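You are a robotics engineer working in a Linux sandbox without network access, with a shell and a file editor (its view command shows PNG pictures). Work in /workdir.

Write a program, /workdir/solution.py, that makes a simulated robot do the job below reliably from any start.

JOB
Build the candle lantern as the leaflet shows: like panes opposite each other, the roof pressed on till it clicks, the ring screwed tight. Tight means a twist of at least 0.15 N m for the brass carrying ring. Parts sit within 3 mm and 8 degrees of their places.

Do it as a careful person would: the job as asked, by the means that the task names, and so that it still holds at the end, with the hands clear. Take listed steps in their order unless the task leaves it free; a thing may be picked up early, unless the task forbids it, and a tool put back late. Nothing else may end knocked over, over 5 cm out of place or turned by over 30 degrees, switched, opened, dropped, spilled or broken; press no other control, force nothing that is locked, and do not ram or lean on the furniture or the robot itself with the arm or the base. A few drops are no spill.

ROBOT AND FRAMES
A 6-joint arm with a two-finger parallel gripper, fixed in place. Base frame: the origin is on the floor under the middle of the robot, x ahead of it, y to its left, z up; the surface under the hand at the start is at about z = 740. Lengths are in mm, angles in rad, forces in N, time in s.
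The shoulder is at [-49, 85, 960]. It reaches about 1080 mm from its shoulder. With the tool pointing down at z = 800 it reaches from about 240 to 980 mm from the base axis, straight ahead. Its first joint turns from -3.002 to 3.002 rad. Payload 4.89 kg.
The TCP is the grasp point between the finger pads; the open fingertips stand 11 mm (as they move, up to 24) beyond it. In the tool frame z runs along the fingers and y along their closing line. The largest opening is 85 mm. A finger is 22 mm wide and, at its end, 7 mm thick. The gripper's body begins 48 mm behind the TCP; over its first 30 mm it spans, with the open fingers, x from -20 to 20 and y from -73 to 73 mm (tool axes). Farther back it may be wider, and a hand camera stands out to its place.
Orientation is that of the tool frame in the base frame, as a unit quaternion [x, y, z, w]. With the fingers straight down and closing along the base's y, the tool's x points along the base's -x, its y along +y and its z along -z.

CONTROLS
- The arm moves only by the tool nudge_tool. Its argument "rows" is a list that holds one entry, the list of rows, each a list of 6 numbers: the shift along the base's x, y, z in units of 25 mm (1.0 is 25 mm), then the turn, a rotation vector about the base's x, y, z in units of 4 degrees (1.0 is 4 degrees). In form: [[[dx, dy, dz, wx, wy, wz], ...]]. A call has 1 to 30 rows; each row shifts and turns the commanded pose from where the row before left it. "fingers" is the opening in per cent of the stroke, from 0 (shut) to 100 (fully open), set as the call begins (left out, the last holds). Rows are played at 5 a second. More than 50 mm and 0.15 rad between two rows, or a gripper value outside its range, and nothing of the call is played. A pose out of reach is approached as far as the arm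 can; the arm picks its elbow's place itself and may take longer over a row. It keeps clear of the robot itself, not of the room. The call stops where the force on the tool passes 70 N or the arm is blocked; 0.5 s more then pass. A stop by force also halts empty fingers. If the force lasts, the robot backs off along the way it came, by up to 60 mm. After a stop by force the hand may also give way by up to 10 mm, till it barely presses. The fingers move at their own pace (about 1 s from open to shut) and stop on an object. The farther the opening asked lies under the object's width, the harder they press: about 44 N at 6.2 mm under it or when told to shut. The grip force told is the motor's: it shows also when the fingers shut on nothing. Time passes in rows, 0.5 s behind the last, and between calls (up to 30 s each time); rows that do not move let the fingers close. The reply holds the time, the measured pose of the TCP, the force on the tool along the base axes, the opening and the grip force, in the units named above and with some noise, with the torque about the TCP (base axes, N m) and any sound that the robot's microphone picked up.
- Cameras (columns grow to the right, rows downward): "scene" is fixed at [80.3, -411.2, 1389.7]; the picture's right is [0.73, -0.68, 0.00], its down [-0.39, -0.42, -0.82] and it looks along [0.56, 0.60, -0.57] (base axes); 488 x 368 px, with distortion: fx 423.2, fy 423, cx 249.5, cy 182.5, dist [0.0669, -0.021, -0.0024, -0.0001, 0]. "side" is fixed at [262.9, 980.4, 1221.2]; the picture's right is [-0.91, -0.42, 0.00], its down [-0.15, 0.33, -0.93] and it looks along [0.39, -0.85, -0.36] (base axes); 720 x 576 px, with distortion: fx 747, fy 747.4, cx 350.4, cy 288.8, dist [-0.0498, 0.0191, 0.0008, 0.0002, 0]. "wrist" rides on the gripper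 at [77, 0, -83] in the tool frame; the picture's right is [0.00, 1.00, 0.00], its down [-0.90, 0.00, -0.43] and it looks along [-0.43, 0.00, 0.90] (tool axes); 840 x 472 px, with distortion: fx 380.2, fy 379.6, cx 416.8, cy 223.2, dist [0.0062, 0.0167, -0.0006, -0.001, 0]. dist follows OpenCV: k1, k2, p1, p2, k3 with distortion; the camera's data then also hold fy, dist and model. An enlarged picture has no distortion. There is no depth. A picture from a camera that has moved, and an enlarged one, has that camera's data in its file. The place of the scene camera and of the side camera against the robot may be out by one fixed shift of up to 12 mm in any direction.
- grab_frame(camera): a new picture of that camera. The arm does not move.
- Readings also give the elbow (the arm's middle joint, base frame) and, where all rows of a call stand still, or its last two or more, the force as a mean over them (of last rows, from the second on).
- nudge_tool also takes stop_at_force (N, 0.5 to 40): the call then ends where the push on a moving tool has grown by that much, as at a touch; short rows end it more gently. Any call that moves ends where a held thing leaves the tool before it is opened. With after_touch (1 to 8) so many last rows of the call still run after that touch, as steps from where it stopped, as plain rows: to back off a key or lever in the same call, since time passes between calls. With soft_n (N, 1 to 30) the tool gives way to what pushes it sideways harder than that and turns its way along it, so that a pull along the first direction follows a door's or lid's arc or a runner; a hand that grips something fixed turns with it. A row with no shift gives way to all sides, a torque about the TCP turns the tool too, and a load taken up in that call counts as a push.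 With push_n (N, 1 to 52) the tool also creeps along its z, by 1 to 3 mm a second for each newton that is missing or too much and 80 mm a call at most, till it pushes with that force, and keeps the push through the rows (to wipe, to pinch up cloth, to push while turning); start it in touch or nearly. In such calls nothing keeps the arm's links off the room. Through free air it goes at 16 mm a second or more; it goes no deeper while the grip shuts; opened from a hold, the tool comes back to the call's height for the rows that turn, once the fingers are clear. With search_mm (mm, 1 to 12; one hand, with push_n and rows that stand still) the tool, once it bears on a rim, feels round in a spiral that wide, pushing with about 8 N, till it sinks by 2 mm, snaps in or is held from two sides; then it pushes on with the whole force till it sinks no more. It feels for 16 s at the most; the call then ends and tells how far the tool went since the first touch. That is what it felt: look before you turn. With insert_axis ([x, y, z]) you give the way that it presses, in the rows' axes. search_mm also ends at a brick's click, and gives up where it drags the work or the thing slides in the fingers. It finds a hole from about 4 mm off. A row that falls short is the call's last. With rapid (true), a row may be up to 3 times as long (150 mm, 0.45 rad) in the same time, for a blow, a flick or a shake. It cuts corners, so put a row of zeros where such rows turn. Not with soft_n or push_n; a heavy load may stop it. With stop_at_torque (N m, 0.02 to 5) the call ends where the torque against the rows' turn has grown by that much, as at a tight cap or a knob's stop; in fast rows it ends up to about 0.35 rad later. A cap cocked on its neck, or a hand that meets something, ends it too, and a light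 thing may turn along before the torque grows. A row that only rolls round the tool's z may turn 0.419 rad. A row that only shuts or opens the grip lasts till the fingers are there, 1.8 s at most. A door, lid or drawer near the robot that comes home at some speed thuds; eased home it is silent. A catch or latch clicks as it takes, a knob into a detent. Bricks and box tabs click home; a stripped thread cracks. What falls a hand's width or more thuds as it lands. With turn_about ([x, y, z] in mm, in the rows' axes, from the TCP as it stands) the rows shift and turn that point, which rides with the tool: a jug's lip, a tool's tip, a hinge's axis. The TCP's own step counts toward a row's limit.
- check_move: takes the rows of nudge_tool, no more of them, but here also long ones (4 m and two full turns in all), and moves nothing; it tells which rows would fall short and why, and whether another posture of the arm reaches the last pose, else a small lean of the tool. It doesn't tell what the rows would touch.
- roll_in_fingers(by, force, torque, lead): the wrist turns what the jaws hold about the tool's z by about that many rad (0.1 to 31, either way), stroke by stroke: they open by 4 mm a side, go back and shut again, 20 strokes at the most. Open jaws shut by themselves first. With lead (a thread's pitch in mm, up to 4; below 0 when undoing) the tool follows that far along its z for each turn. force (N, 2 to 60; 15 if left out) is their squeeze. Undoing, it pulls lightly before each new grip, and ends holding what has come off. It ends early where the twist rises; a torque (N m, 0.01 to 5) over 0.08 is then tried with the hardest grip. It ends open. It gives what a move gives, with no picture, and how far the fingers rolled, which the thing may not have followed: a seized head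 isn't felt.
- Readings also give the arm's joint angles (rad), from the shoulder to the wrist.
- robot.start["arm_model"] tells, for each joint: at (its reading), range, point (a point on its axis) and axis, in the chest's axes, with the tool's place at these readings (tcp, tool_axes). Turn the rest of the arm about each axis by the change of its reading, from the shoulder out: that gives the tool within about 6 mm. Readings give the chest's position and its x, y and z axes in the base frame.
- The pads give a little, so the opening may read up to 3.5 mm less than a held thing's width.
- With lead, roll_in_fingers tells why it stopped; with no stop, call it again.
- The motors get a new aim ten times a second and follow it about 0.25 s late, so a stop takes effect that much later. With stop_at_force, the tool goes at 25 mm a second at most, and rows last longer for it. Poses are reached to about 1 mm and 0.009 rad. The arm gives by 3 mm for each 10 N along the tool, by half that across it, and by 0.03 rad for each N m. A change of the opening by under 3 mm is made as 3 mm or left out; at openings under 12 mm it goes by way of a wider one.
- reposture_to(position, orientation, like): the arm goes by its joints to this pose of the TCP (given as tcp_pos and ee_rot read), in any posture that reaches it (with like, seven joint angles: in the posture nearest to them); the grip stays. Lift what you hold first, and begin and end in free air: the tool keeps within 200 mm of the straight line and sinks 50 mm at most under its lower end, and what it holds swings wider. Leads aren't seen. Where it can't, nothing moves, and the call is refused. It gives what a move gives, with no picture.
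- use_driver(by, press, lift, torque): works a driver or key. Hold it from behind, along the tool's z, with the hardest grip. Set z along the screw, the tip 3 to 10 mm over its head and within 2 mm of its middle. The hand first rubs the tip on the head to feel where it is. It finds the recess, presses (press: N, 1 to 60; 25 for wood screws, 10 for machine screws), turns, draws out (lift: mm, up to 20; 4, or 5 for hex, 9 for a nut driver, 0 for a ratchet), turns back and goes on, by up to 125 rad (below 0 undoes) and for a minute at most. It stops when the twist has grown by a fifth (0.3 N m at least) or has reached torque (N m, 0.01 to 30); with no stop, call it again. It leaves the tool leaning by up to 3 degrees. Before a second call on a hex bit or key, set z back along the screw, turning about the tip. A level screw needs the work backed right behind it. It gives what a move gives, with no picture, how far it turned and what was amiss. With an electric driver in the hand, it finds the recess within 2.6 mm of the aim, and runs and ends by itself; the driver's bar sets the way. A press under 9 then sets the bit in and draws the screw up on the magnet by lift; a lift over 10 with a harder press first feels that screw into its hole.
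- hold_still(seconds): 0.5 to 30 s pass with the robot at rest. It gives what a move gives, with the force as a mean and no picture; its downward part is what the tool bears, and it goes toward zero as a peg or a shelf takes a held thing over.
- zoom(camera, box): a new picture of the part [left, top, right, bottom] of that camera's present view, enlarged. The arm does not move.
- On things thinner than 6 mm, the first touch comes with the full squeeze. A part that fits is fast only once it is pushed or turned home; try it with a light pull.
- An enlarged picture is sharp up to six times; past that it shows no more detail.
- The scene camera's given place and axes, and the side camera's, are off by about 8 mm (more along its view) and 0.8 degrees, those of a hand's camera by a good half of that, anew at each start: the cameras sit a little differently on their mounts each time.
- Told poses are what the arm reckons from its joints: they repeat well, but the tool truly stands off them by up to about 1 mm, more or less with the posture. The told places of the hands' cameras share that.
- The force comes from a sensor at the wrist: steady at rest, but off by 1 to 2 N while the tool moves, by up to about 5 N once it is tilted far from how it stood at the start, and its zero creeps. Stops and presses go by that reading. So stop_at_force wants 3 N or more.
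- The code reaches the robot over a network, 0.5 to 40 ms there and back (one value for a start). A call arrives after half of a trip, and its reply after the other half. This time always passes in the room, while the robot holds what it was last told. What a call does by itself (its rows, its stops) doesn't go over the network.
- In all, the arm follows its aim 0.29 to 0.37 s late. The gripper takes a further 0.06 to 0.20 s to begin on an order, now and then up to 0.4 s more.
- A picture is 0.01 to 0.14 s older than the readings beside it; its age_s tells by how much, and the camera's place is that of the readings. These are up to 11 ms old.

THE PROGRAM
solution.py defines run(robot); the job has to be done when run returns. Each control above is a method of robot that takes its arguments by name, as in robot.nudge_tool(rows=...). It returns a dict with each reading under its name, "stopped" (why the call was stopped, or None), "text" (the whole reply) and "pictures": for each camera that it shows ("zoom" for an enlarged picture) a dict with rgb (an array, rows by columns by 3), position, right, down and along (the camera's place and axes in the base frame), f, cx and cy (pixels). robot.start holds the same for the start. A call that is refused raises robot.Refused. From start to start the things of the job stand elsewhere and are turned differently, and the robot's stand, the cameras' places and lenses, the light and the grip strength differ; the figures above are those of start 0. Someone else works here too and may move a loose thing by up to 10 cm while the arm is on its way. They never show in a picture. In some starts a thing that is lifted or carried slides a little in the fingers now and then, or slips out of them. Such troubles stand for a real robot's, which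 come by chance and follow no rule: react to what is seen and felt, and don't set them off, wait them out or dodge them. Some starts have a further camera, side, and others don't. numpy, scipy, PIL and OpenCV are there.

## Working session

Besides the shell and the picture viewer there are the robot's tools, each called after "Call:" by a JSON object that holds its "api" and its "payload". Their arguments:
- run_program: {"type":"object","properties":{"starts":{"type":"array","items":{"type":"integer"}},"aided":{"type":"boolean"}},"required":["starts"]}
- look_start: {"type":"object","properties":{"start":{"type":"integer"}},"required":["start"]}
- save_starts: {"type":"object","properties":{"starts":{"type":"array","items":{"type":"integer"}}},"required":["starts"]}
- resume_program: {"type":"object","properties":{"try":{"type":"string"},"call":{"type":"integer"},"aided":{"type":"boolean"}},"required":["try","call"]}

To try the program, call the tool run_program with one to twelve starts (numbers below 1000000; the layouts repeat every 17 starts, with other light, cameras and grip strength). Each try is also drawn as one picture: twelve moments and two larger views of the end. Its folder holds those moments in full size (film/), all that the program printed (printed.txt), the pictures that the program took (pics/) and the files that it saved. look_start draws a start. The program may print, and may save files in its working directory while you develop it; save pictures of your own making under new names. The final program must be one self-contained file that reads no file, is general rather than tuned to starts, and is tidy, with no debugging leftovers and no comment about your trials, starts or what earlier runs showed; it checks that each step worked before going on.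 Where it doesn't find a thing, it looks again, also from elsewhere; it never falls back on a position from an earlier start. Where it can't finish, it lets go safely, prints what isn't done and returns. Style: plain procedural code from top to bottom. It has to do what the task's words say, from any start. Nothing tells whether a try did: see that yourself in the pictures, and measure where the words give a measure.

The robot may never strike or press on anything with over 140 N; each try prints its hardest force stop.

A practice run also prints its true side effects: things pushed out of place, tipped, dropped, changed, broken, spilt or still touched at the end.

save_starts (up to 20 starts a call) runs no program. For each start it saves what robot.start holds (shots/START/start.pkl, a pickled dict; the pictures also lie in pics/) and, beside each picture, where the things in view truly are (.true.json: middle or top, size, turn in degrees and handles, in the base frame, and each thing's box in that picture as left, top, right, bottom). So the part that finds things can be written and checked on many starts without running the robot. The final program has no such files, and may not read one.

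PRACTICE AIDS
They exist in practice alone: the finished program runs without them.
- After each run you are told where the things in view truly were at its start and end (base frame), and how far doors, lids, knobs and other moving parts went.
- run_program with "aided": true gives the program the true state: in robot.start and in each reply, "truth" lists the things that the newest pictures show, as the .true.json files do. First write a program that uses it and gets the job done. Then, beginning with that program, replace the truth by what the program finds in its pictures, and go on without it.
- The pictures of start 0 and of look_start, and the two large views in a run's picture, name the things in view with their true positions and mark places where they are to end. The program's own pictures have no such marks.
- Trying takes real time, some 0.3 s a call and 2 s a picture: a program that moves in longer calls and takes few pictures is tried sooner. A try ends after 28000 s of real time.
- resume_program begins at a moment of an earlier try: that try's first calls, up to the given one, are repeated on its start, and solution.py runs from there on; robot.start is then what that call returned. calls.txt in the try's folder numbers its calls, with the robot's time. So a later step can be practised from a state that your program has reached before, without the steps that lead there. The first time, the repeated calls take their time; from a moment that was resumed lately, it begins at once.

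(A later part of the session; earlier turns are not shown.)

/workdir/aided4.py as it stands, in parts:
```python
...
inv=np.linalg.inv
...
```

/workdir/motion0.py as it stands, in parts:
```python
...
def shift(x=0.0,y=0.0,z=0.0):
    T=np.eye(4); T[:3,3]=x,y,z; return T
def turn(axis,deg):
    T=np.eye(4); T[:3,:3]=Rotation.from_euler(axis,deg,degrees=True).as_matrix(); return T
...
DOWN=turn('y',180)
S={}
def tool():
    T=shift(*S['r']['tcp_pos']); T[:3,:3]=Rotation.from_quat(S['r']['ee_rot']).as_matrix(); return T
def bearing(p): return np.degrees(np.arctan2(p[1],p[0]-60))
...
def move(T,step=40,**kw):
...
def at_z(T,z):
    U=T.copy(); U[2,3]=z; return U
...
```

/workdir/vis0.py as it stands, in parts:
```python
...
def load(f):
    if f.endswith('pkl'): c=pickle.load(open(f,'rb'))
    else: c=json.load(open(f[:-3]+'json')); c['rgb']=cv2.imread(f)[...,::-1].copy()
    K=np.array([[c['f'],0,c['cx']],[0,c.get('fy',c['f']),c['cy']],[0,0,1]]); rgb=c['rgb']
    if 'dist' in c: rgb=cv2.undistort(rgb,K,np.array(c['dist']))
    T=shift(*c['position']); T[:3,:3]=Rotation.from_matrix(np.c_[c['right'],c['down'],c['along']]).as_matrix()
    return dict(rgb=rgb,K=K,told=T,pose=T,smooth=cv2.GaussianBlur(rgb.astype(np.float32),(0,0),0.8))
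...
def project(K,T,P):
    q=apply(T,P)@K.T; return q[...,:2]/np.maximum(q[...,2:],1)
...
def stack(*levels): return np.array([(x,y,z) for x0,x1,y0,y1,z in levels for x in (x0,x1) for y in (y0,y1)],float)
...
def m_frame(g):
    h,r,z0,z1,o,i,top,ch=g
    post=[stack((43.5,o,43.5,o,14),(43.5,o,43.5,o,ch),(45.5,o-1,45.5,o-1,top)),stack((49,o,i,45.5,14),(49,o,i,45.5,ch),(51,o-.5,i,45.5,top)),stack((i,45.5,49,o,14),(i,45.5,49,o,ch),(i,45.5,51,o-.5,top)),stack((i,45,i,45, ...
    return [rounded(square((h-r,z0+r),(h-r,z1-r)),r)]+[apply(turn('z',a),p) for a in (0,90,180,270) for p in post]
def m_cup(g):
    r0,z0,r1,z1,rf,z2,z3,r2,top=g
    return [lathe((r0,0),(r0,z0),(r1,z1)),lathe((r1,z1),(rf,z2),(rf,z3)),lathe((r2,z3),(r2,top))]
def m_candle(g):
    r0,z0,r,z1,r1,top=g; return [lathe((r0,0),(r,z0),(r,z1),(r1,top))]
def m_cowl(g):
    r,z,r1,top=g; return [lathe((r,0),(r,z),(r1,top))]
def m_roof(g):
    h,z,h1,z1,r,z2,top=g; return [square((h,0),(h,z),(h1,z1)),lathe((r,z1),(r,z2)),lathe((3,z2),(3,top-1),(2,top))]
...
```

View /workdir/v/a.png

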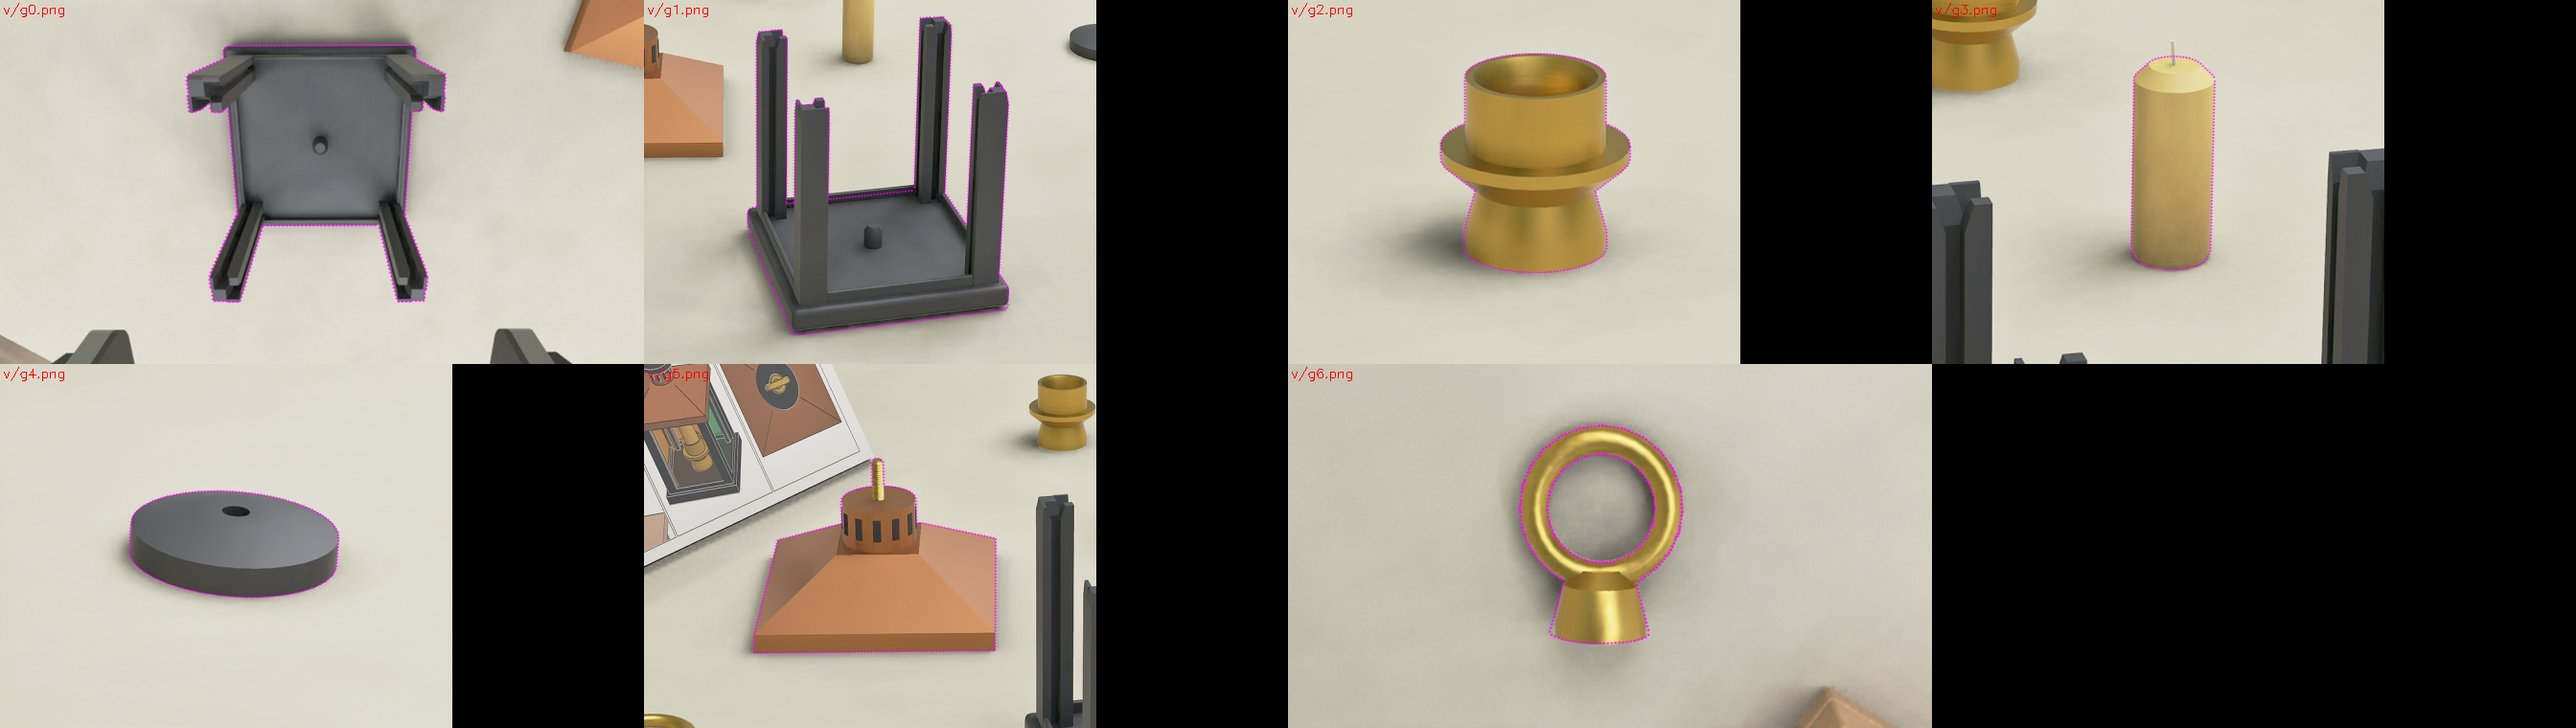

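```bash
cd /workdir
cat > lay.py <<'E'
import json,glob,numpy as np,cv2,pickle
def truth(s):
    D={}
    for f in sorted(glob.glob(f'shots/{s%17}/pics/*.true.json')):
        j=json.load(open(f)); j=j if isinstance(j,list) else j['things']
        for t in j: D[(t['name'],tuple(t['centre']))]=t
    return list(D.values())
if __name__=='__main__':
    ims=[]
    print([t for t in truth(0) if 'leaf' in t['name'] or 'rack' in t['name']])
    for s in range(17):
        im=np.full((330,400,3),255,np.uint8); P=lambda p:np.int32(np.c_[(900-p[:,1])/3,(1200-p[:,0])/3])
        T=truth(s)
        for t in T:
            a=np.radians(t['yaw']); R=np.array([[np.cos(a),-np.sin(a)],[np.sin(a),np.cos(a)]]); h=np.array(t['size'][:2])/2
            p=np.array(t['centre'][:2])+(np.array([[1,1],[1,-1],[-1,-1],[-1,1]])*h)@R.T
            cv2.polylines(im,[P(p)],True,(0,0,0)); 
            if 'pane' not in t['name']: cv2.putText(im,t['name'].split()[-1][:4],tuple(P(p).mean(0).astype(int)+[8,0]),0,0.4,(0,0,255))
        st=pickle.load(open(f'shots/{s}/start.pkl','rb')); c=st['pictures']['scene']; p=np.array(c['position']); a=np.array(c['along']); q=p+a*(740-p[2])/a[2]
        cv2.circle(im,tuple(P(q[None])[0]),3,(255,0,0),-1); cv2.putText(im,str(s),(5,20),0,0.7,(255,0,0)); im[:,0]=0; im[0]=0; ims.append(im)
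        r=[t for t in T if 'rack' in t['name']][0]; a=np.radians(r['yaw']); R=np.array([[np.cos(a),-np.sin(a)],[np.sin(a),np.cos(a)]])
        print(s,st['chest position'],q.round(),sorted([(tuple(((np.array(t['centre'][:2])-r['centre'][:2])@R).round(1).tolist()[::-1]),t['name'][0],t['tilt']) for t in T if 'pane' in t['name'] and 'rack' not in t['name']]))
    ims+=[ims[0]*0]*3
    cv2.imwrite('v/a.png',np.vstack([np.hstack(ims[k:k+5]) for k in range(0,20,5)]))
E
rm -f v/a.png; python3 lay.py
```

```text
[]Traceback (most recent call last):
  File "/workdir/lay.py", line 21, in <module>
    r=[t for t in T if 'rack' in t['name']][0]; a=np.radians(r['yaw']); R=np.array([[np.cos(a),-np.sin(a)],[np.sin(a),np.cos(a)]])
      ~~~~~~~~~~~~~~~~~~~~~~~~~~~~~~~~~~~~~^^^
IndexError: list index out of range
```

View /workdir/v/a.png

```text
The path /workdir/v/a.png does not exist. Please provide a valid path.
```

```bash
cd /workdir && python3 -c "
from lay import *
for t in truth(0): print({k:v for k,v in t.items() if k!='box'})"
```

```text
{'name': 'cast lantern frame', 'centre': [567.0, 228.0, 801.0], 'size': [116.0, 116.0, 122.0], 'yaw': -142.0, 'tilt': 0, 'foot_top_z': [740.0, 862.0]}
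{'name': 'brass candle cup', 'centre': [800.0, -142.0, 760.0], 'size': [42.0, 42.0, 40.0], 'yaw': 91.0, 'tilt': 0, 'foot_top_z': [740.0, 780.0]}
{'name': 'beeswax candle', 'centre': [688.0, -37.0, 768.0], 'size': [22.0, 22.0, 56.0], 'yaw': 25.0, 'tilt': 0, 'foot_top_z': [740.0, 796.0]}
{'name': 'amber glass pane', 'centre': [789.0, 403.0, 800.0], 'size': [86.0, 3.0, 104.0], 'yaw': 37.0, 'tilt': 0, 'foot_top_z': [748.0, 852.0]}
{'name': 'green glass pane', 'centre': [740.0, 467.0, 800.0], 'size': [86.0, 3.0, 104.0], 'yaw': 37.0, 'tilt': 0, 'foot_top_z': [748.0, 852.0]}
{'name': 'amber glass pane', 'centre': [765.0, 435.0, 800.0], 'size': [86.0, 3.0, 104.0], 'yaw': 37.0, 'tilt': 0, 'foot_top_z': [748.0, 852.0]}
{'name': 'green glass pane', 'centre': [716.0, 499.0, 800.0], 'size': [86.0, 3.0, 104.0], 'yaw': 37.0, 'tilt': 0, 'foot_top_z': [748.0, 852.0]}
{'name': 'chimney cowl', 'centre': [535.0, -133.0, 747.0], 'size': [54.0, 54.0, 13.0], 'yaw': -63.0, 'tilt': 0, 'foot_top_z': [740.0, 753.0]}
{'name': 'copper lantern roof', 'centre': [783.0, 116.0, 780.0], 'size': [120.0, 120.0, 80.0], 'yaw': 27.0, 'tilt': 0, 'foot_top_z': [740.0, 820.0]}
{'name': 'brass carrying ring', 'centre': [798.0, 300.0, 747.0], 'size': [38.0, 21.0, 47.0], 'yaw': -21.0, 'tilt': 99, 'foot_top_z': [733.0, 761.0]}
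```

```bash
cd /workdir && python3 -c "
import json
j=json.load(open('shots/0/pics/000_scene.true.json'))
print(type(j), j.keys() if isinstance(j,dict) else '')
for k in j:
  if k!='things': print(k,str(j[k])[:1500])"; cat list.py
```

```text
<class 'dict'> dict_keys(['time_s', 'things'])
time_s 0.0
import pickle,json,glob,sys
import numpy as np, cv2
ims=[]
for s in range(17):
    d=pickle.load(open(f'shots/{s}/start.pkl','rb'))
    print('==',s,d['tcp_pos'],d['ee_rot'],d['chest position'],d['joint angles'],[(k,v['rgb'].shape,np.round(v['position']).tolist(),v['f']) for k,v in d['pictures'].items()])
    seen={}
    for f in glob.glob(f'shots/{s}/pics/*.true.json'):
        for t in json.load(open(f))['things']:
            seen.setdefault((t['name'],tuple(t['centre'])),[t,[]])[1].append(f.split('_')[1][:2])
    for k,(t,c) in sorted(seen.items()):
        print('  ',t['name'][:22].ljust(22),[int(x) for x in t['centre']],[int(x) for x in t['size']],t['yaw'],t['tilt'],t['foot_top_z'],c)
```

```bash
cd /workdir && cat motion0.py > solution.py && cat >> solution.py <<'E'

def run(robot):
    S['robot']=robot; S['r']=robot.start
    c=robot.start['pictures']['scene']; p=np.array(c['position']); a=np.array(c['along']); q=p+a*(740-p[2])/a[2]; b=bearing(q)
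    print(q.round())
    move(at_z(tool(),1160),fingers=100)
    for k,(r,s) in enumerate([(400,150),(400,-150),(590,-200),(760,-150),(760,150),(590,200)]):
        move(shift(60,0,1160)@turn('z',b)@shift(r,s)@DOWN)
        pickle.dump(robot.grab_frame(camera='wrist')['pictures']['wrist'],open(f's{k}.pkl','wb'))
E
```

```text
(no output)
```

Call:
{"api": "run_program", "payload": {"starts": [17,18,19,20,21,22,23,24,25]}}

```text
start 17: the program ran to its end; ended at 14 s after 13 calls; force stops 0; side effects: none; picture: runs/012_start17/film.png
truly, at the start (base frame, mm): cast lantern frame middle [567.0, 228.0, 801.0], turned -142.0 degrees; brass candle cup middle [800.0, -142.0, 760.0], turned 91.0 degrees; beeswax candle middle [688.0, -37.0, 768.0], turned 25.0 degrees; amber glass pane middle [789.0, 403.0, 800.0], turned 37.0 degrees; green glass pane middle [740.0, 467.0, 800.0], turned 37.0 degrees; amber glass pane middle [765.0, 435.0, 800.0], turned 37.0 degrees; green glass pane middle [716.0, 499.0, 800.0], turned 37.0 degrees; chimney cowl middle [535.0, -133.0, 747.0], turned -63.0 degrees; copper lantern roof middle [783.0, 116.0, 780.0], turned 27.0 degrees; brass carrying ring middle [798.0, 300.0, 747.0], turned -21.0 degrees
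truly, at the end (base frame, mm): cast lantern frame middle [567.0, 228.0, 801.0], turned -142.0 degrees; brass candle cup middle [800.0, -142.0, 760.0], turned 91.0 degrees; beeswax candle middle [688.0, -37.0, 768.0], turned 25.0 degrees; amber glass pane middle [789.0, 403.0, 800.0], turned 37.0 degrees; green glass pane middle [740.0, 467.0, 800.0], turned 37.0 degrees; amber glass pane middle [765.0, 435.0, 800.0], turned 37.0 degrees; green glass pane middle [716.0, 499.0, 800.0], turned 37.0 degrees; chimney cowl middle [535.0, -133.0, 747.0], turned -63.0 degrees; copper lantern roof middle [783.0, 116.0, 780.0], turned 27.0 degrees; brass carrying ring middle [798.0, 300.0, 747.0], turned -21.0 degrees
[653. 255. 740.]

start 18: the program ran to its end; ended at 14 s after 13 calls; force stops 0; side effects: none; picture: runs/012_start18/film.png
truly, at the start (base frame, mm): cast lantern frame middle [784.0, 224.0, 801.0], turned 113.0 degrees; brass candle cup middle [707.0, -33.0, 760.0], turned 124.0 degrees; beeswax candle middle [724.0, 338.0, 768.0], turned 153.0 degrees; amber glass pane middle [779.0, 424.0, 800.0], turned 8.0 degrees; green glass pane middle [768.0, 504.0, 800.0], turned 8.0 degrees; amber glass pane middle [774.0, 464.0, 800.0], turned 8.0 degrees; green glass pane middle [763.0, 543.0, 800.0], turned 8.0 degrees; chimney cowl middle [598.0, 54.0, 747.0], turned 178.0 degrees; copper lantern roof middle [540.0, 244.0, 780.0], turned 59.0 degrees; brass carrying ring middle [624.0, 433.0, 747.0], turned 60.0 degrees
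truly, at the end (base frame, mm): cast lantern frame middle [784.0, 224.0, 801.0], turned 113.0 degrees; brass candle cup middle [707.0, -33.0, 760.0], turned 124.0 degrees; beeswax candle middle [724.0, 338.0, 768.0], turned 153.0 degrees; amber glass pane middle [779.0, 424.0, 800.0], turned 8.0 degrees; green glass pane middle [768.0, 504.0, 800.0], turned 8.0 degrees; amber glass pane middle [774.0, 464.0, 800.0], turned 8.0 degrees; green glass pane middle [763.0, 543.0, 800.0], turned 8.0 degrees; chimney cowl middle [598.0, 54.0, 747.0], turned 178.0 degrees; copper lantern roof middle [540.0, 244.0, 780.0], turned 59.0 degrees; brass carrying ring middle [624.0, 433.0, 747.0], turned 60.0 degrees
[838. 228. 740.]

start 19: the program ran to its end; ended at 14 s after 13 calls; force stops 0; side effects: none; picture: runs/012_start19/film.png
truly, at the start (base frame, mm): cast lantern frame middle [628.0, 220.0, 801.0], turned -1.0 degrees; brass candle cup middle [836.0, 253.0, 760.0], turned 169.0 degrees; beeswax candle middle [650.0, -49.0, 768.0], turned -167.0 degrees; amber glass pane middle [783.0, 386.0, 800.0], turned -31.0 degrees; green glass pane middle [824.0, 454.0, 800.0], turned -31.0 degrees; amber glass pane middle [804.0, 420.0, 800.0], turned -31.0 degrees; green glass pane middle [845.0, 488.0, 800.0], turned -31.0 degrees; chimney cowl middle [617.0, 58.0, 747.0], turned -29.0 degrees; copper lantern roof middle [899.0, 81.0, 780.0], turned -104.0 degrees; brass carrying ring middle [631.0, 531.0, 747.0], turned 65.0 degrees
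truly, at the end (base frame, mm): cast lantern frame middle [628.0, 220.0, 801.0], turned -1.0 degrees; brass candle cup middle [836.0, 253.0, 760.0], turned 169.0 degrees; beeswax candle middle [650.0, -49.0, 768.0], turned -167.0 degrees; amber glass pane middle [783.0, 386.0, 800.0], turned -31.0 degrees; green glass pane middle [824.0, 454.0, 800.0], turned -31.0 degrees; amber glass pane middle [804.0, 420.0, 800.0], turned -31.0 degrees; green glass pane middle [845.0, 488.0, 800.0], turned -31.0 degrees; chimney cowl middle [617.0, 58.0, 747.0], turned -29.0 degrees; copper lantern roof middle [899.0, 81.0, 780.0], turned -104.0 degrees; brass carrying ring middle [631.0, 531.0, 747.0], turned 65.0 degrees
[732. 200. 740.]

start 20: the program ran to its end; ended at 16 s after 13 calls; force stops 0; side effects: none; picture: runs/012_start20/film.png
truly, at the start (base frame, mm): cast lantern frame middle [706.0, 419.0, 801.0], turned -2.0 degrees; brass candle cup middle [582.0, 118.0, 760.0], turned 152.0 degrees; beeswax candle middle [654.0, 19.0, 768.0], turned -85.0 degrees; amber glass pane middle [589.0, 551.0, 800.0], turned -22.0 degrees; green glass pane middle [619.0, 625.0, 800.0], turned -22.0 degrees; amber glass pane middle [604.0, 588.0, 800.0], turned -22.0 degrees; green glass pane middle [635.0, 662.0, 800.0], turned -22.0 degrees; chimney cowl middle [563.0, 284.0, 747.0], turned -173.0 degrees; copper lantern roof middle [575.0, -87.0, 780.0], turned 110.0 degrees; brass carrying ring middle [536.0, 359.0, 747.0], turned -34.0 degrees
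truly, at the end (base frame, mm): cast lantern frame middle [706.0, 419.0, 801.0], turned -2.0 degrees; brass candle cup middle [582.0, 118.0, 760.0], turned 152.0 degrees; beeswax candle middle [654.0, 19.0, 768.0], turned -85.0 degrees; amber glass pane middle [589.0, 551.0, 800.0], turned -22.0 degrees; green glass pane middle [619.0, 625.0, 800.0], turned -22.0 degrees; amber glass pane middle [604.0, 588.0, 800.0], turned -22.0 degrees; green glass pane middle [635.0, 662.0, 800.0], turned -22.0 degrees; chimney cowl middle [563.0, 284.0, 747.0], turned -173.0 degrees; copper lantern roof middle [575.0, -87.0, 780.0], turned 110.0 degrees; brass carrying ring middle [536.0, 359.0, 747.0], turned -34.0 degrees
[572. 235. 740.]

start 21: the program ran to its end; ended at 14 s after 13 calls; force stops 0; side effects: none; picture: runs/012_start21/film.png
truly, at the start (base frame, mm): cast lantern frame middle [519.0, 573.0, 801.0], turned -69.0 degrees; brass candle cup middle [803.0, 328.0, 760.0], turned -139.0 degrees; beeswax candle middle [750.0, 40.0, 768.0], turned 15.0 degrees; amber glass pane middle [706.0, 558.0, 800.0], turned 12.0 degrees; green glass pane middle [690.0, 636.0, 800.0], turned 12.0 degrees; amber glass pane middle [698.0, 597.0, 800.0], turned 12.0 degrees; green glass pane middle [681.0, 675.0, 800.0], turned 12.0 degrees; chimney cowl middle [631.0, 15.0, 747.0], turned -43.0 degrees; copper lantern roof middle [574.0, 305.0, 780.0], turned -172.0 degrees; brass carrying ring middle [561.0, 722.0, 747.0], turned 76.0 degrees; slotted pane rack middle [694.0, 616.0, 752.0], turned 12.0 degrees
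truly, at the end (base frame, mm): cast lantern frame middle [519.0, 573.0, 801.0], turned -69.0 degrees; brass candle cup middle [803.0, 328.0, 760.0], turned -139.0 degrees; beeswax candle middle [750.0, 40.0, 768.0], turned 15.0 degrees; amber glass pane middle [706.0, 558.0, 800.0], turned 12.0 degrees; green glass pane middle [690.0, 636.0, 800.0], turned 12.0 degrees; amber glass pane middle [698.0, 597.0, 800.0], turned 12.0 degrees; green glass pane middle [681.0, 675.0, 800.0], turned 12.0 degrees; chimney cowl middle [631.0, 15.0, 747.0], turned -43.0 degrees; copper lantern roof middle [574.0, 305.0, 780.0], turned -172.0 degrees; brass carrying ring middle [561.0, 722.0, 747.0], turned 76.0 degrees
[540. 319. 740.]

start 22: the program ran to its end; ended at 15 s after 13 calls; force stops 0; side effects: none; picture: runs/012_start22/film.png
truly, at the start (base frame, mm): cast lantern frame middle [613.0, 278.0, 801.0], turned -72.0 degrees; brass candle cup middle [720.0, 80.0, 760.0], turned -34.0 degrees; beeswax candle middle [433.0, 287.0, 768.0], turned 65.0 degrees; amber glass pane middle [804.0, 454.0, 800.0], turned 8.0 degrees; green glass pane middle [793.0, 534.0, 800.0], turned 8.0 degrees; amber glass pane middle [799.0, 494.0, 800.0], turned 8.0 degrees; green glass pane middle [787.0, 573.0, 800.0], turned 8.0 degrees; chimney cowl middle [527.0, 119.0, 747.0], turned -42.0 degrees; copper lantern roof middle [664.0, -49.0, 780.0], turned -82.0 degrees; brass carrying ring middle [600.0, 491.0, 747.0], turned 140.0 degrees
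truly, at the end (base frame, mm): cast lantern frame middle [613.0, 278.0, 801.0], turned -72.0 degrees; brass candle cup middle [720.0, 80.0, 760.0], turned -34.0 degrees; beeswax candle middle [433.0, 287.0, 768.0], turned 65.0 degrees; amber glass pane middle [804.0, 454.0, 800.0], turned 8.0 degrees; green glass pane middle [793.0, 534.0, 800.0], turned 8.0 degrees; amber glass pane middle [799.0, 494.0, 800.0], turned 8.0 degrees; green glass pane middle [787.0, 573.0, 800.0], turned 8.0 degrees; chimney cowl middle [527.0, 119.0, 747.0], turned -42.0 degrees; copper lantern roof middle [664.0, -49.0, 780.0], turned -82.0 degrees; brass carrying ring middle [600.0, 491.0, 747.0], turned 140.0 degrees
[765. 488. 740.]

start 23: the program ran to its end; ended at 15 s after 13 calls; force stops 0; side effects: none; picture: runs/012_start23/film.png
truly, at the start (base frame, mm): cast lantern frame middle [560.0, 246.0, 801.0], turned 0.0 degrees; brass candle cup middle [778.0, 295.0, 760.0], turned -108.0 degrees; beeswax candle middle [648.0, 287.0, 768.0], turned -78.0 degrees; amber glass pane middle [750.0, 447.0, 800.0], turned -22.0 degrees; green glass pane middle [780.0, 521.0, 800.0], turned -22.0 degrees; amber glass pane middle [765.0, 484.0, 800.0], turned -22.0 degrees; green glass pane middle [795.0, 558.0, 800.0], turned -22.0 degrees; chimney cowl middle [602.0, -48.0, 747.0], turned 17.0 degrees; copper lantern roof middle [834.0, 45.0, 780.0], turned -94.0 degrees; brass carrying ring middle [620.0, 420.0, 747.0], turned 156.0 degrees
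truly, at the end (base frame, mm): cast lantern frame middle [560.0, 246.0, 801.0], turned 0.0 degrees; brass candle cup middle [778.0, 295.0, 760.0], turned -108.0 degrees; beeswax candle middle [648.0, 287.0, 768.0], turned -78.0 degrees; amber glass pane middle [750.0, 447.0, 800.0], turned -22.0 degrees; green glass pane middle [780.0, 521.0, 800.0], turned -22.0 degrees; amber glass pane middle [765.0, 484.0, 800.0], turned -22.0 degrees; green glass pane middle [795.0, 558.0, 800.0], turned -22.0 degrees; chimney cowl middle [602.0, -48.0, 747.0], turned 17.0 degrees; copper lantern roof middle [834.0, 45.0, 780.0], turned -94.0 degrees; brass carrying ring middle [620.0, 420.0, 747.0], turned 156.0 degrees
[668. 249. 740.]

start 24: the program ran to its end; ended at 15 s after 13 calls; force stops 0; side effects: none; picture: runs/012_start24/film.png
truly, at the start (base frame, mm): cast lantern frame middle [570.0, 220.0, 801.0], turned 103.0 degrees; brass candle cup middle [673.0, 93.0, 760.0], turned -164.0 degrees; beeswax candle middle [732.0, -97.0, 768.0], turned -163.0 degrees; amber glass pane middle [703.0, 393.0, 800.0], turned -27.0 degrees; green glass pane middle [739.0, 465.0, 800.0], turned -27.0 degrees; amber glass pane middle [721.0, 429.0, 800.0], turned -27.0 degrees; green glass pane middle [758.0, 500.0, 800.0], turned -27.0 degrees; chimney cowl middle [913.0, -61.0, 747.0], turned -103.0 degrees; copper lantern roof middle [848.0, 119.0, 780.0], turned -137.0 degrees; brass carrying ring middle [825.0, 276.0, 747.0], turned -134.0 degrees
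truly, at the end (base frame, mm): cast lantern frame middle [570.0, 220.0, 801.0], turned 103.0 degrees; brass candle cup middle [673.0, 93.0, 760.0], turned -164.0 degrees; beeswax candle middle [732.0, -97.0, 768.0], turned -163.0 degrees; amber glass pane middle [703.0, 393.0, 800.0], turned -27.0 degrees; green glass pane middle [739.0, 465.0, 800.0], turned -27.0 degrees; amber glass pane middle [721.0, 429.0, 800.0], turned -27.0 degrees; green glass pane middle [758.0, 500.0, 800.0], turned -27.0 degrees; chimney cowl middle [913.0, -61.0, 747.0], turned -103.0 degrees; copper lantern roof middle [848.0, 119.0, 780.0], turned -137.0 degrees; brass carrying ring middle [825.0, 276.0, 747.0], turned -134.0 degrees
[754.  48. 740.]

start 25: the program ran to its end; ended at 14 s after 13 calls; force stops 0; side effects: none; picture: runs/012_start25/film.png
truly, at the start (base frame, mm): cast lantern frame middle [704.0, 147.0, 801.0], turned -52.0 degrees; brass candle cup middle [518.0, 63.0, 760.0], turned -158.0 degrees; beeswax candle middle [547.0, 133.0, 768.0], turned -81.0 degrees; amber glass pane middle [580.0, 337.0, 800.0], turned -34.0 degrees; green glass pane middle [625.0, 403.0, 800.0], turned -34.0 degrees; amber glass pane middle [602.0, 370.0, 800.0], turned -34.0 degrees; green glass pane middle [647.0, 436.0, 800.0], turned -34.0 degrees; chimney cowl middle [701.0, -27.0, 747.0], turned 50.0 degrees; copper lantern roof middle [946.0, -23.0, 780.0], turned 91.0 degrees; brass carrying ring middle [756.0, 519.0, 747.0], turned 32.0 degrees; slotted pane rack middle [614.0, 386.0, 752.0], turned -34.0 degrees
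truly, at the end (base frame, mm): cast lantern frame middle [704.0, 147.0, 801.0], turned -52.0 degrees; brass candle cup middle [518.0, 63.0, 760.0], turned -158.0 degrees; beeswax candle middle [547.0, 133.0, 768.0], turned -81.0 degrees; amber glass pane middle [580.0, 337.0, 800.0], turned -34.0 degrees; green glass pane middle [625.0, 403.0, 800.0], turned -34.0 degrees; amber glass pane middle [602.0, 370.0, 800.0], turned -34.0 degrees; green glass pane middle [647.0, 436.0, 800.0], turned -34.0 degrees; chimney cowl middle [701.0, -27.0, 747.0], turned 50.0 degrees; copper lantern roof middle [946.0, -23.0, 780.0], turned 91.0 degrees; brass carrying ring middle [756.0, 519.0, 747.0], turned 32.0 degrees; slotted pane rack middle [614.0, 386.0, 752.0], turned -34.0 degrees
[832.  23. 740.]
```

```bash
cd /workdir && rm -f v/a.png && python3 mont.py v/a.png 3 400 runs/012_start{17..25}/s5.pkl 2>&1 | tail -1; ls runs/012_start17/pics | head -20; cat mont.py
```

```text
AttributeError: 'NoneType' object has no attribute 'shape'
000_scene.json
000_scene.png
000_side.json
000_side.png
000_wrist.json
000_wrist.png
003_wrist.json
003_wrist.png
006_wrist.json
006_wrist.png
008_wrist.json
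008_wrist.png
010_wrist.json
010_wrist.png
013_wrist.json
013_wrist.png
015_wrist.json
015_wrist.png
import sys,cv2,numpy as np
# mont.py out cols height files...
out,cols,h=sys.argv[1],int(sys.argv[2]),int(sys.argv[3])
import os
g=float(os.environ.get('G',1))
ims=[]
for f in sys.argv[4:]:
    im=cv2.imread(f); im=cv2.resize(im,(int(im.shape[1]*h/im.shape[0]),h),interpolation=cv2.INTER_AREA if h<im.shape[0] else cv2.INTER_CUBIC)
    im=(255*(im/255.)**g).astype(np.uint8)
    cv2.putText(im,'/'.join(f.split('/')[-2:])[-36:],(3,14),0,0.45,(0,0,255),1); ims.append(im)
w=max(i.shape[1] for i in ims)
ims=[cv2.copyMakeBorder(i,0,0,0,w-i.shape[1],0) for i in ims]
while len(ims)%cols: ims.append(ims[0]*0)
cv2.imwrite(out,np.vstack([np.hstack(ims[i:i+cols]) for i in range(0,len(ims),cols)]))
```

```bash
cd /workdir && rm -f v/a.png && python3 mont.py v/a.png 3 360 runs/012_start{17..25}/pics/015_wrist.png
```

```text
(no output)
```

View /workdir/v/a.png

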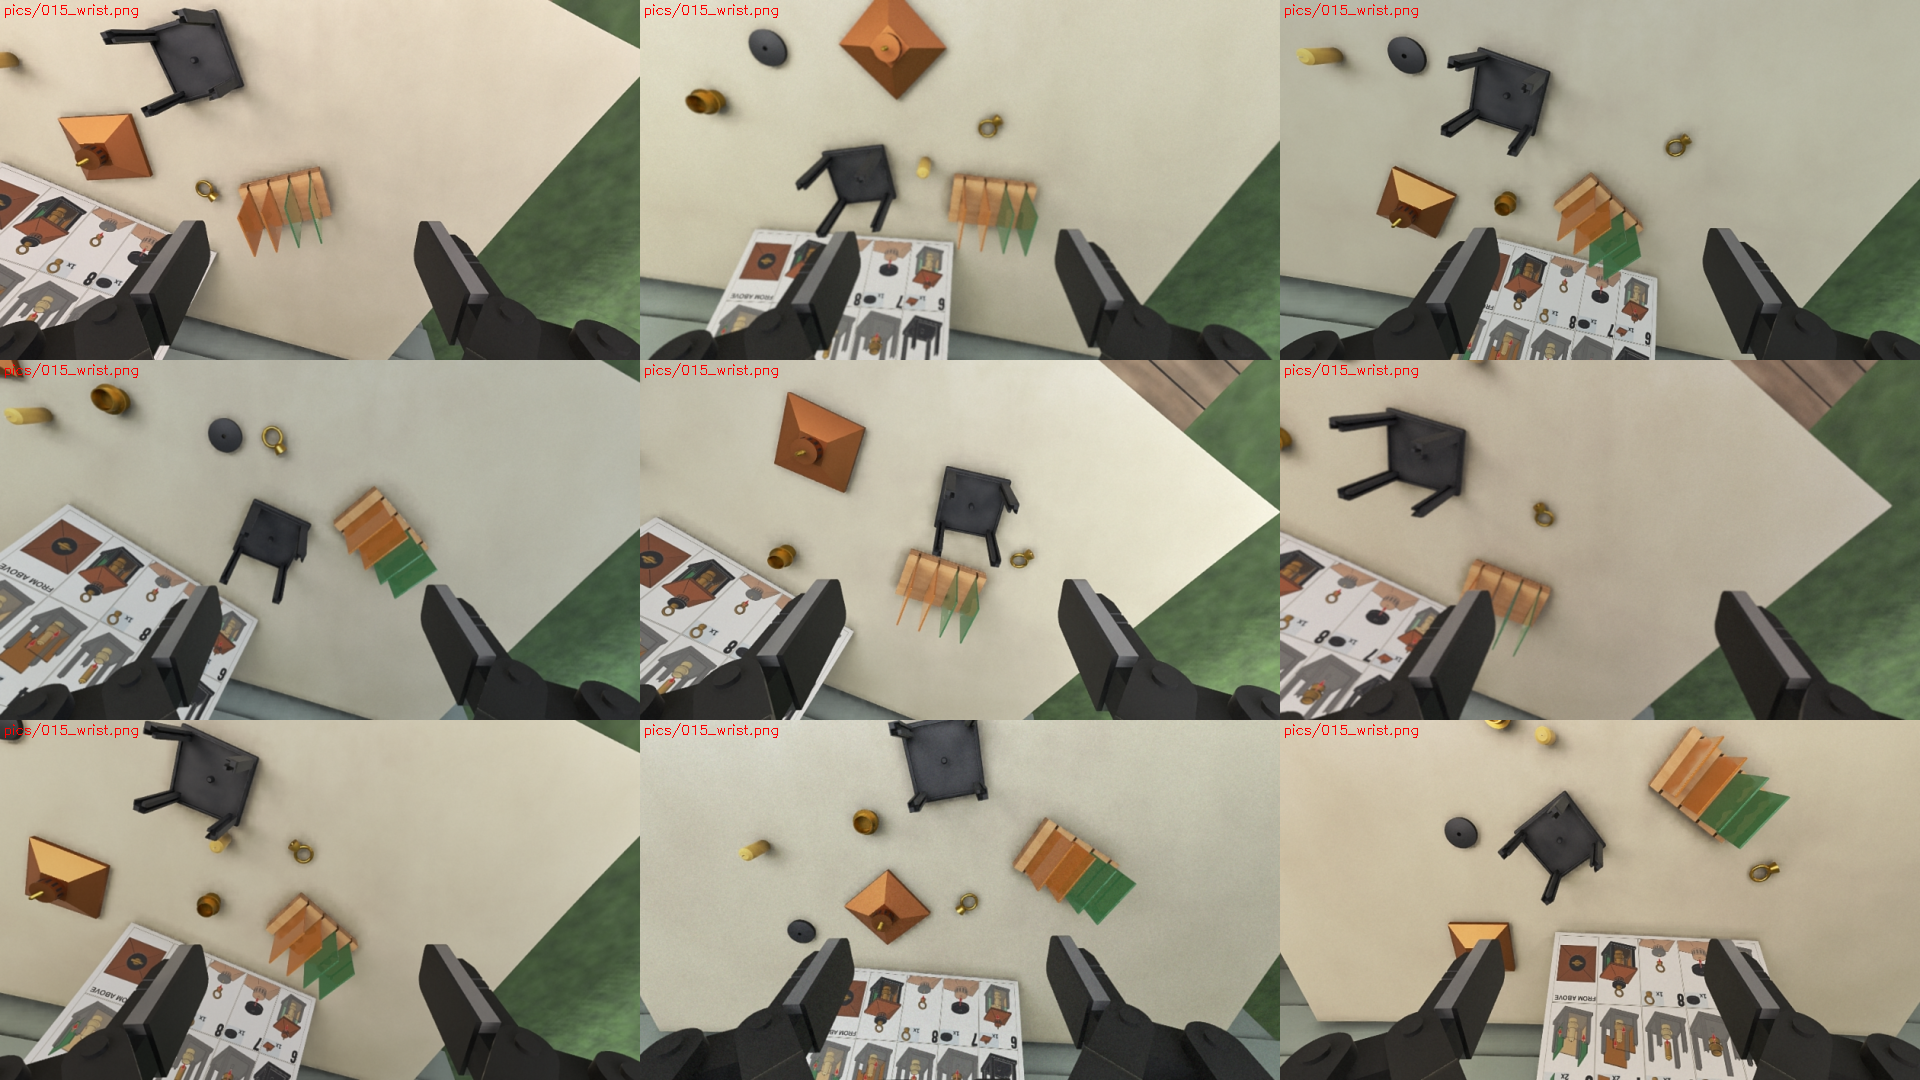

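```bash
cd /workdir && cat > t3.py <<'E'
from vis0 import *
from lay import truth
import matplotlib; matplotlib.use('Agg')
E
python3 -c "import matplotlib" 2>&1; cat > t3.py <<'E'
from vis0 import *
from lay import truth
np.set_printoptions(precision=2,suppress=True,linewidth=170)
M={'frame':m_frame([58,3,0,14,53,39,122,116]),'cup':m_cup([16,3,13,14,21,21,24,15.5,40]),'candle':m_candle([10,2,11,52,7,56]),'cowl':m_cowl([27,8,7,13]),'roof':m_roof([60,9,21,36,19.4,58,80]),'pane':[stack((-43,43,-1.5,1.5,30),(-43,43,-1.5,1.5,104))]}
acc={}
for s in range(17,26):
    V=[load(f'runs/012_start{s}/s{k}.pkl') for k in range(6)]
    tb=[np.median(v['smooth'][:250,200:640].reshape(-1,3),0) for v in V]; print(s,np.round(tb).astype(int).tolist()); w=np.median(tb,0)
    for v in V:
        c=(v['smooth']+8)/(w+8); F=np.dstack([np.log(c[...,0]/c[...,1]),np.log(c[...,1]/c[...,2]),c.max(-1)])
        for t in truth(s):
            n=t['name'].split()[-1]
            if n not in M: continue
            T=shift(*t['centre'][:2],t['foot_top_z'][0])@turn('z',t['yaw']); m=np.zeros(c.shape[:2],np.uint8)
            for p in M[n]: cv2.fillConvexPoly(m,cv2.convexHull(project(v['K'],inv(v['pose'])@T,p).round().astype(np.int32)),1)
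            m=cv2.erode(m,np.ones((11,11),np.uint8)); m[270:]=0; m[:3]=0
            acc.setdefault(t['name'].split()[0]+n,[]).append(F[m>0])
        acc.setdefault('all',[]).append(F[5:250:3,200:640:3].reshape(-1,3))
for k,a in acc.items():
    a=np.vstack(a); a=np.c_[a,np.degrees(np.arctan2(a[:,1],a[:,0])),np.hypot(a[:,0],a[:,1])]; print(k,len(a),*np.percentile(a,[3,25,50,75,97],axis=0).T)
E
python3 t3.py
```

```text
Traceback (most recent call last):
  File "<string>", line 1, in <module>
    import matplotlib
ModuleNotFoundError: No module named 'matplotlib'
17 [[205, 192, 171], [204, 192, 171], [218, 203, 180], [214, 198, 177], [205, 190, 169], [212, 198, 176]]
18 [[212, 207, 185], [202, 198, 178], [214, 209, 184], [195, 190, 166], [189, 180, 159], [202, 197, 174]]
19 [[180, 178, 160], [180, 179, 161], [184, 181, 161], [193, 188, 167], [178, 173, 155], [180, 177, 158]]
20 [[185, 184, 168], [193, 191, 175], [174, 171, 154], [171, 168, 153], [163, 160, 146], [179, 177, 162]]
21 [[192, 187, 171], [213, 209, 192], [193, 188, 169], [204, 198, 179], [186, 179, 161], [207, 202, 183]]
22 [[221, 209, 184], [208, 197, 174], [197, 184, 161], [192, 178, 157], [191, 179, 159], [185, 175, 155]]
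23 [[209, 201, 177], [215, 207, 183], [199, 190, 166], [186, 175, 152], [201, 190, 167], [188, 180, 158]]
24 [[194, 192, 175], [207, 206, 189], [208, 205, 185], [202, 198, 179], [185, 180, 162], [190, 186, 168]]
25 [[216, 203, 176], [233, 220, 192], [202, 189, 162], [206, 192, 164], [209, 194, 166], [194, 179, 153]]
castframe 245122 [-0.06 -0.04 -0.03 -0.03 -0.  ] [-0.16 -0.15 -0.14 -0.12 -0.04] [0.19 0.33 0.37 0.42 0.5 ] [-118.06 -107.48 -104.23 -101.26  -92.12] [0.05 0.13 0.14 0.15 0.17]
brasscup 11912 [0.07 0.28 0.32 0.37 0.49] [0.38 0.86 0.97 1.14 1.42] [0.3  0.49 0.58 0.71 1.  ] [64.57 70.42 71.72 72.88 78.38] [0.41 0.9  1.02 1.2  1.5 ]
beeswaxcandle 5367 [0.03 0.08 0.14 0.18 0.21] [0.05 0.43 0.48 0.52 0.57] [0.21 0.79 0.93 1.06 1.16] [55.23 69.18 74.11 79.35 83.17] [0.13 0.44 0.5  0.55 0.59]
amberpane 52004 [-0.01  0.39  0.44  0.46  0.5 ] [-0.09  0.44  0.51  0.55  0.77] [0.05 0.8  0.85 0.89 0.95] [-98.05  46.07  48.69  52.37  59.65] [0.09 0.6  0.67 0.71 0.89]
greenpane 53874 [-0.54 -0.47 -0.39 -0.22  0.39] [-0.09  0.33  0.35  0.37  0.53] [0.05 0.53 0.56 0.62 0.87] [-98.05 124.41 138.65 143.67 152.  ] [0.11 0.45 0.55 0.6  0.67]
chimneycowl 21591 [-0.06 -0.04 -0.04 -0.03 -0.01] [-0.16 -0.14 -0.14 -0.13 -0.09] [0.2  0.37 0.42 0.47 0.55] [-113.26 -107.19 -104.35 -101.78  -96.49] [0.09 0.14 0.14 0.15 0.16]
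copperroof 185441 [0.2  0.41 0.44 0.46 0.55] [0.3  0.39 0.42 0.46 0.54] [0.43 0.56 0.7  0.96 1.13] [33.96 40.72 44.11 48.08 61.58] [0.44 0.57 0.61 0.64 0.73]
all 650916 [-0.03 -0.01 -0.    0.01  0.38] [-0.12 -0.01 -0.    0.01  0.4 ] [0.4  0.95 1.01 1.06 1.17] [-164.41 -116.77  -35.75   63.24  158.98] [0.   0.01 0.01 0.03 0.56]
```

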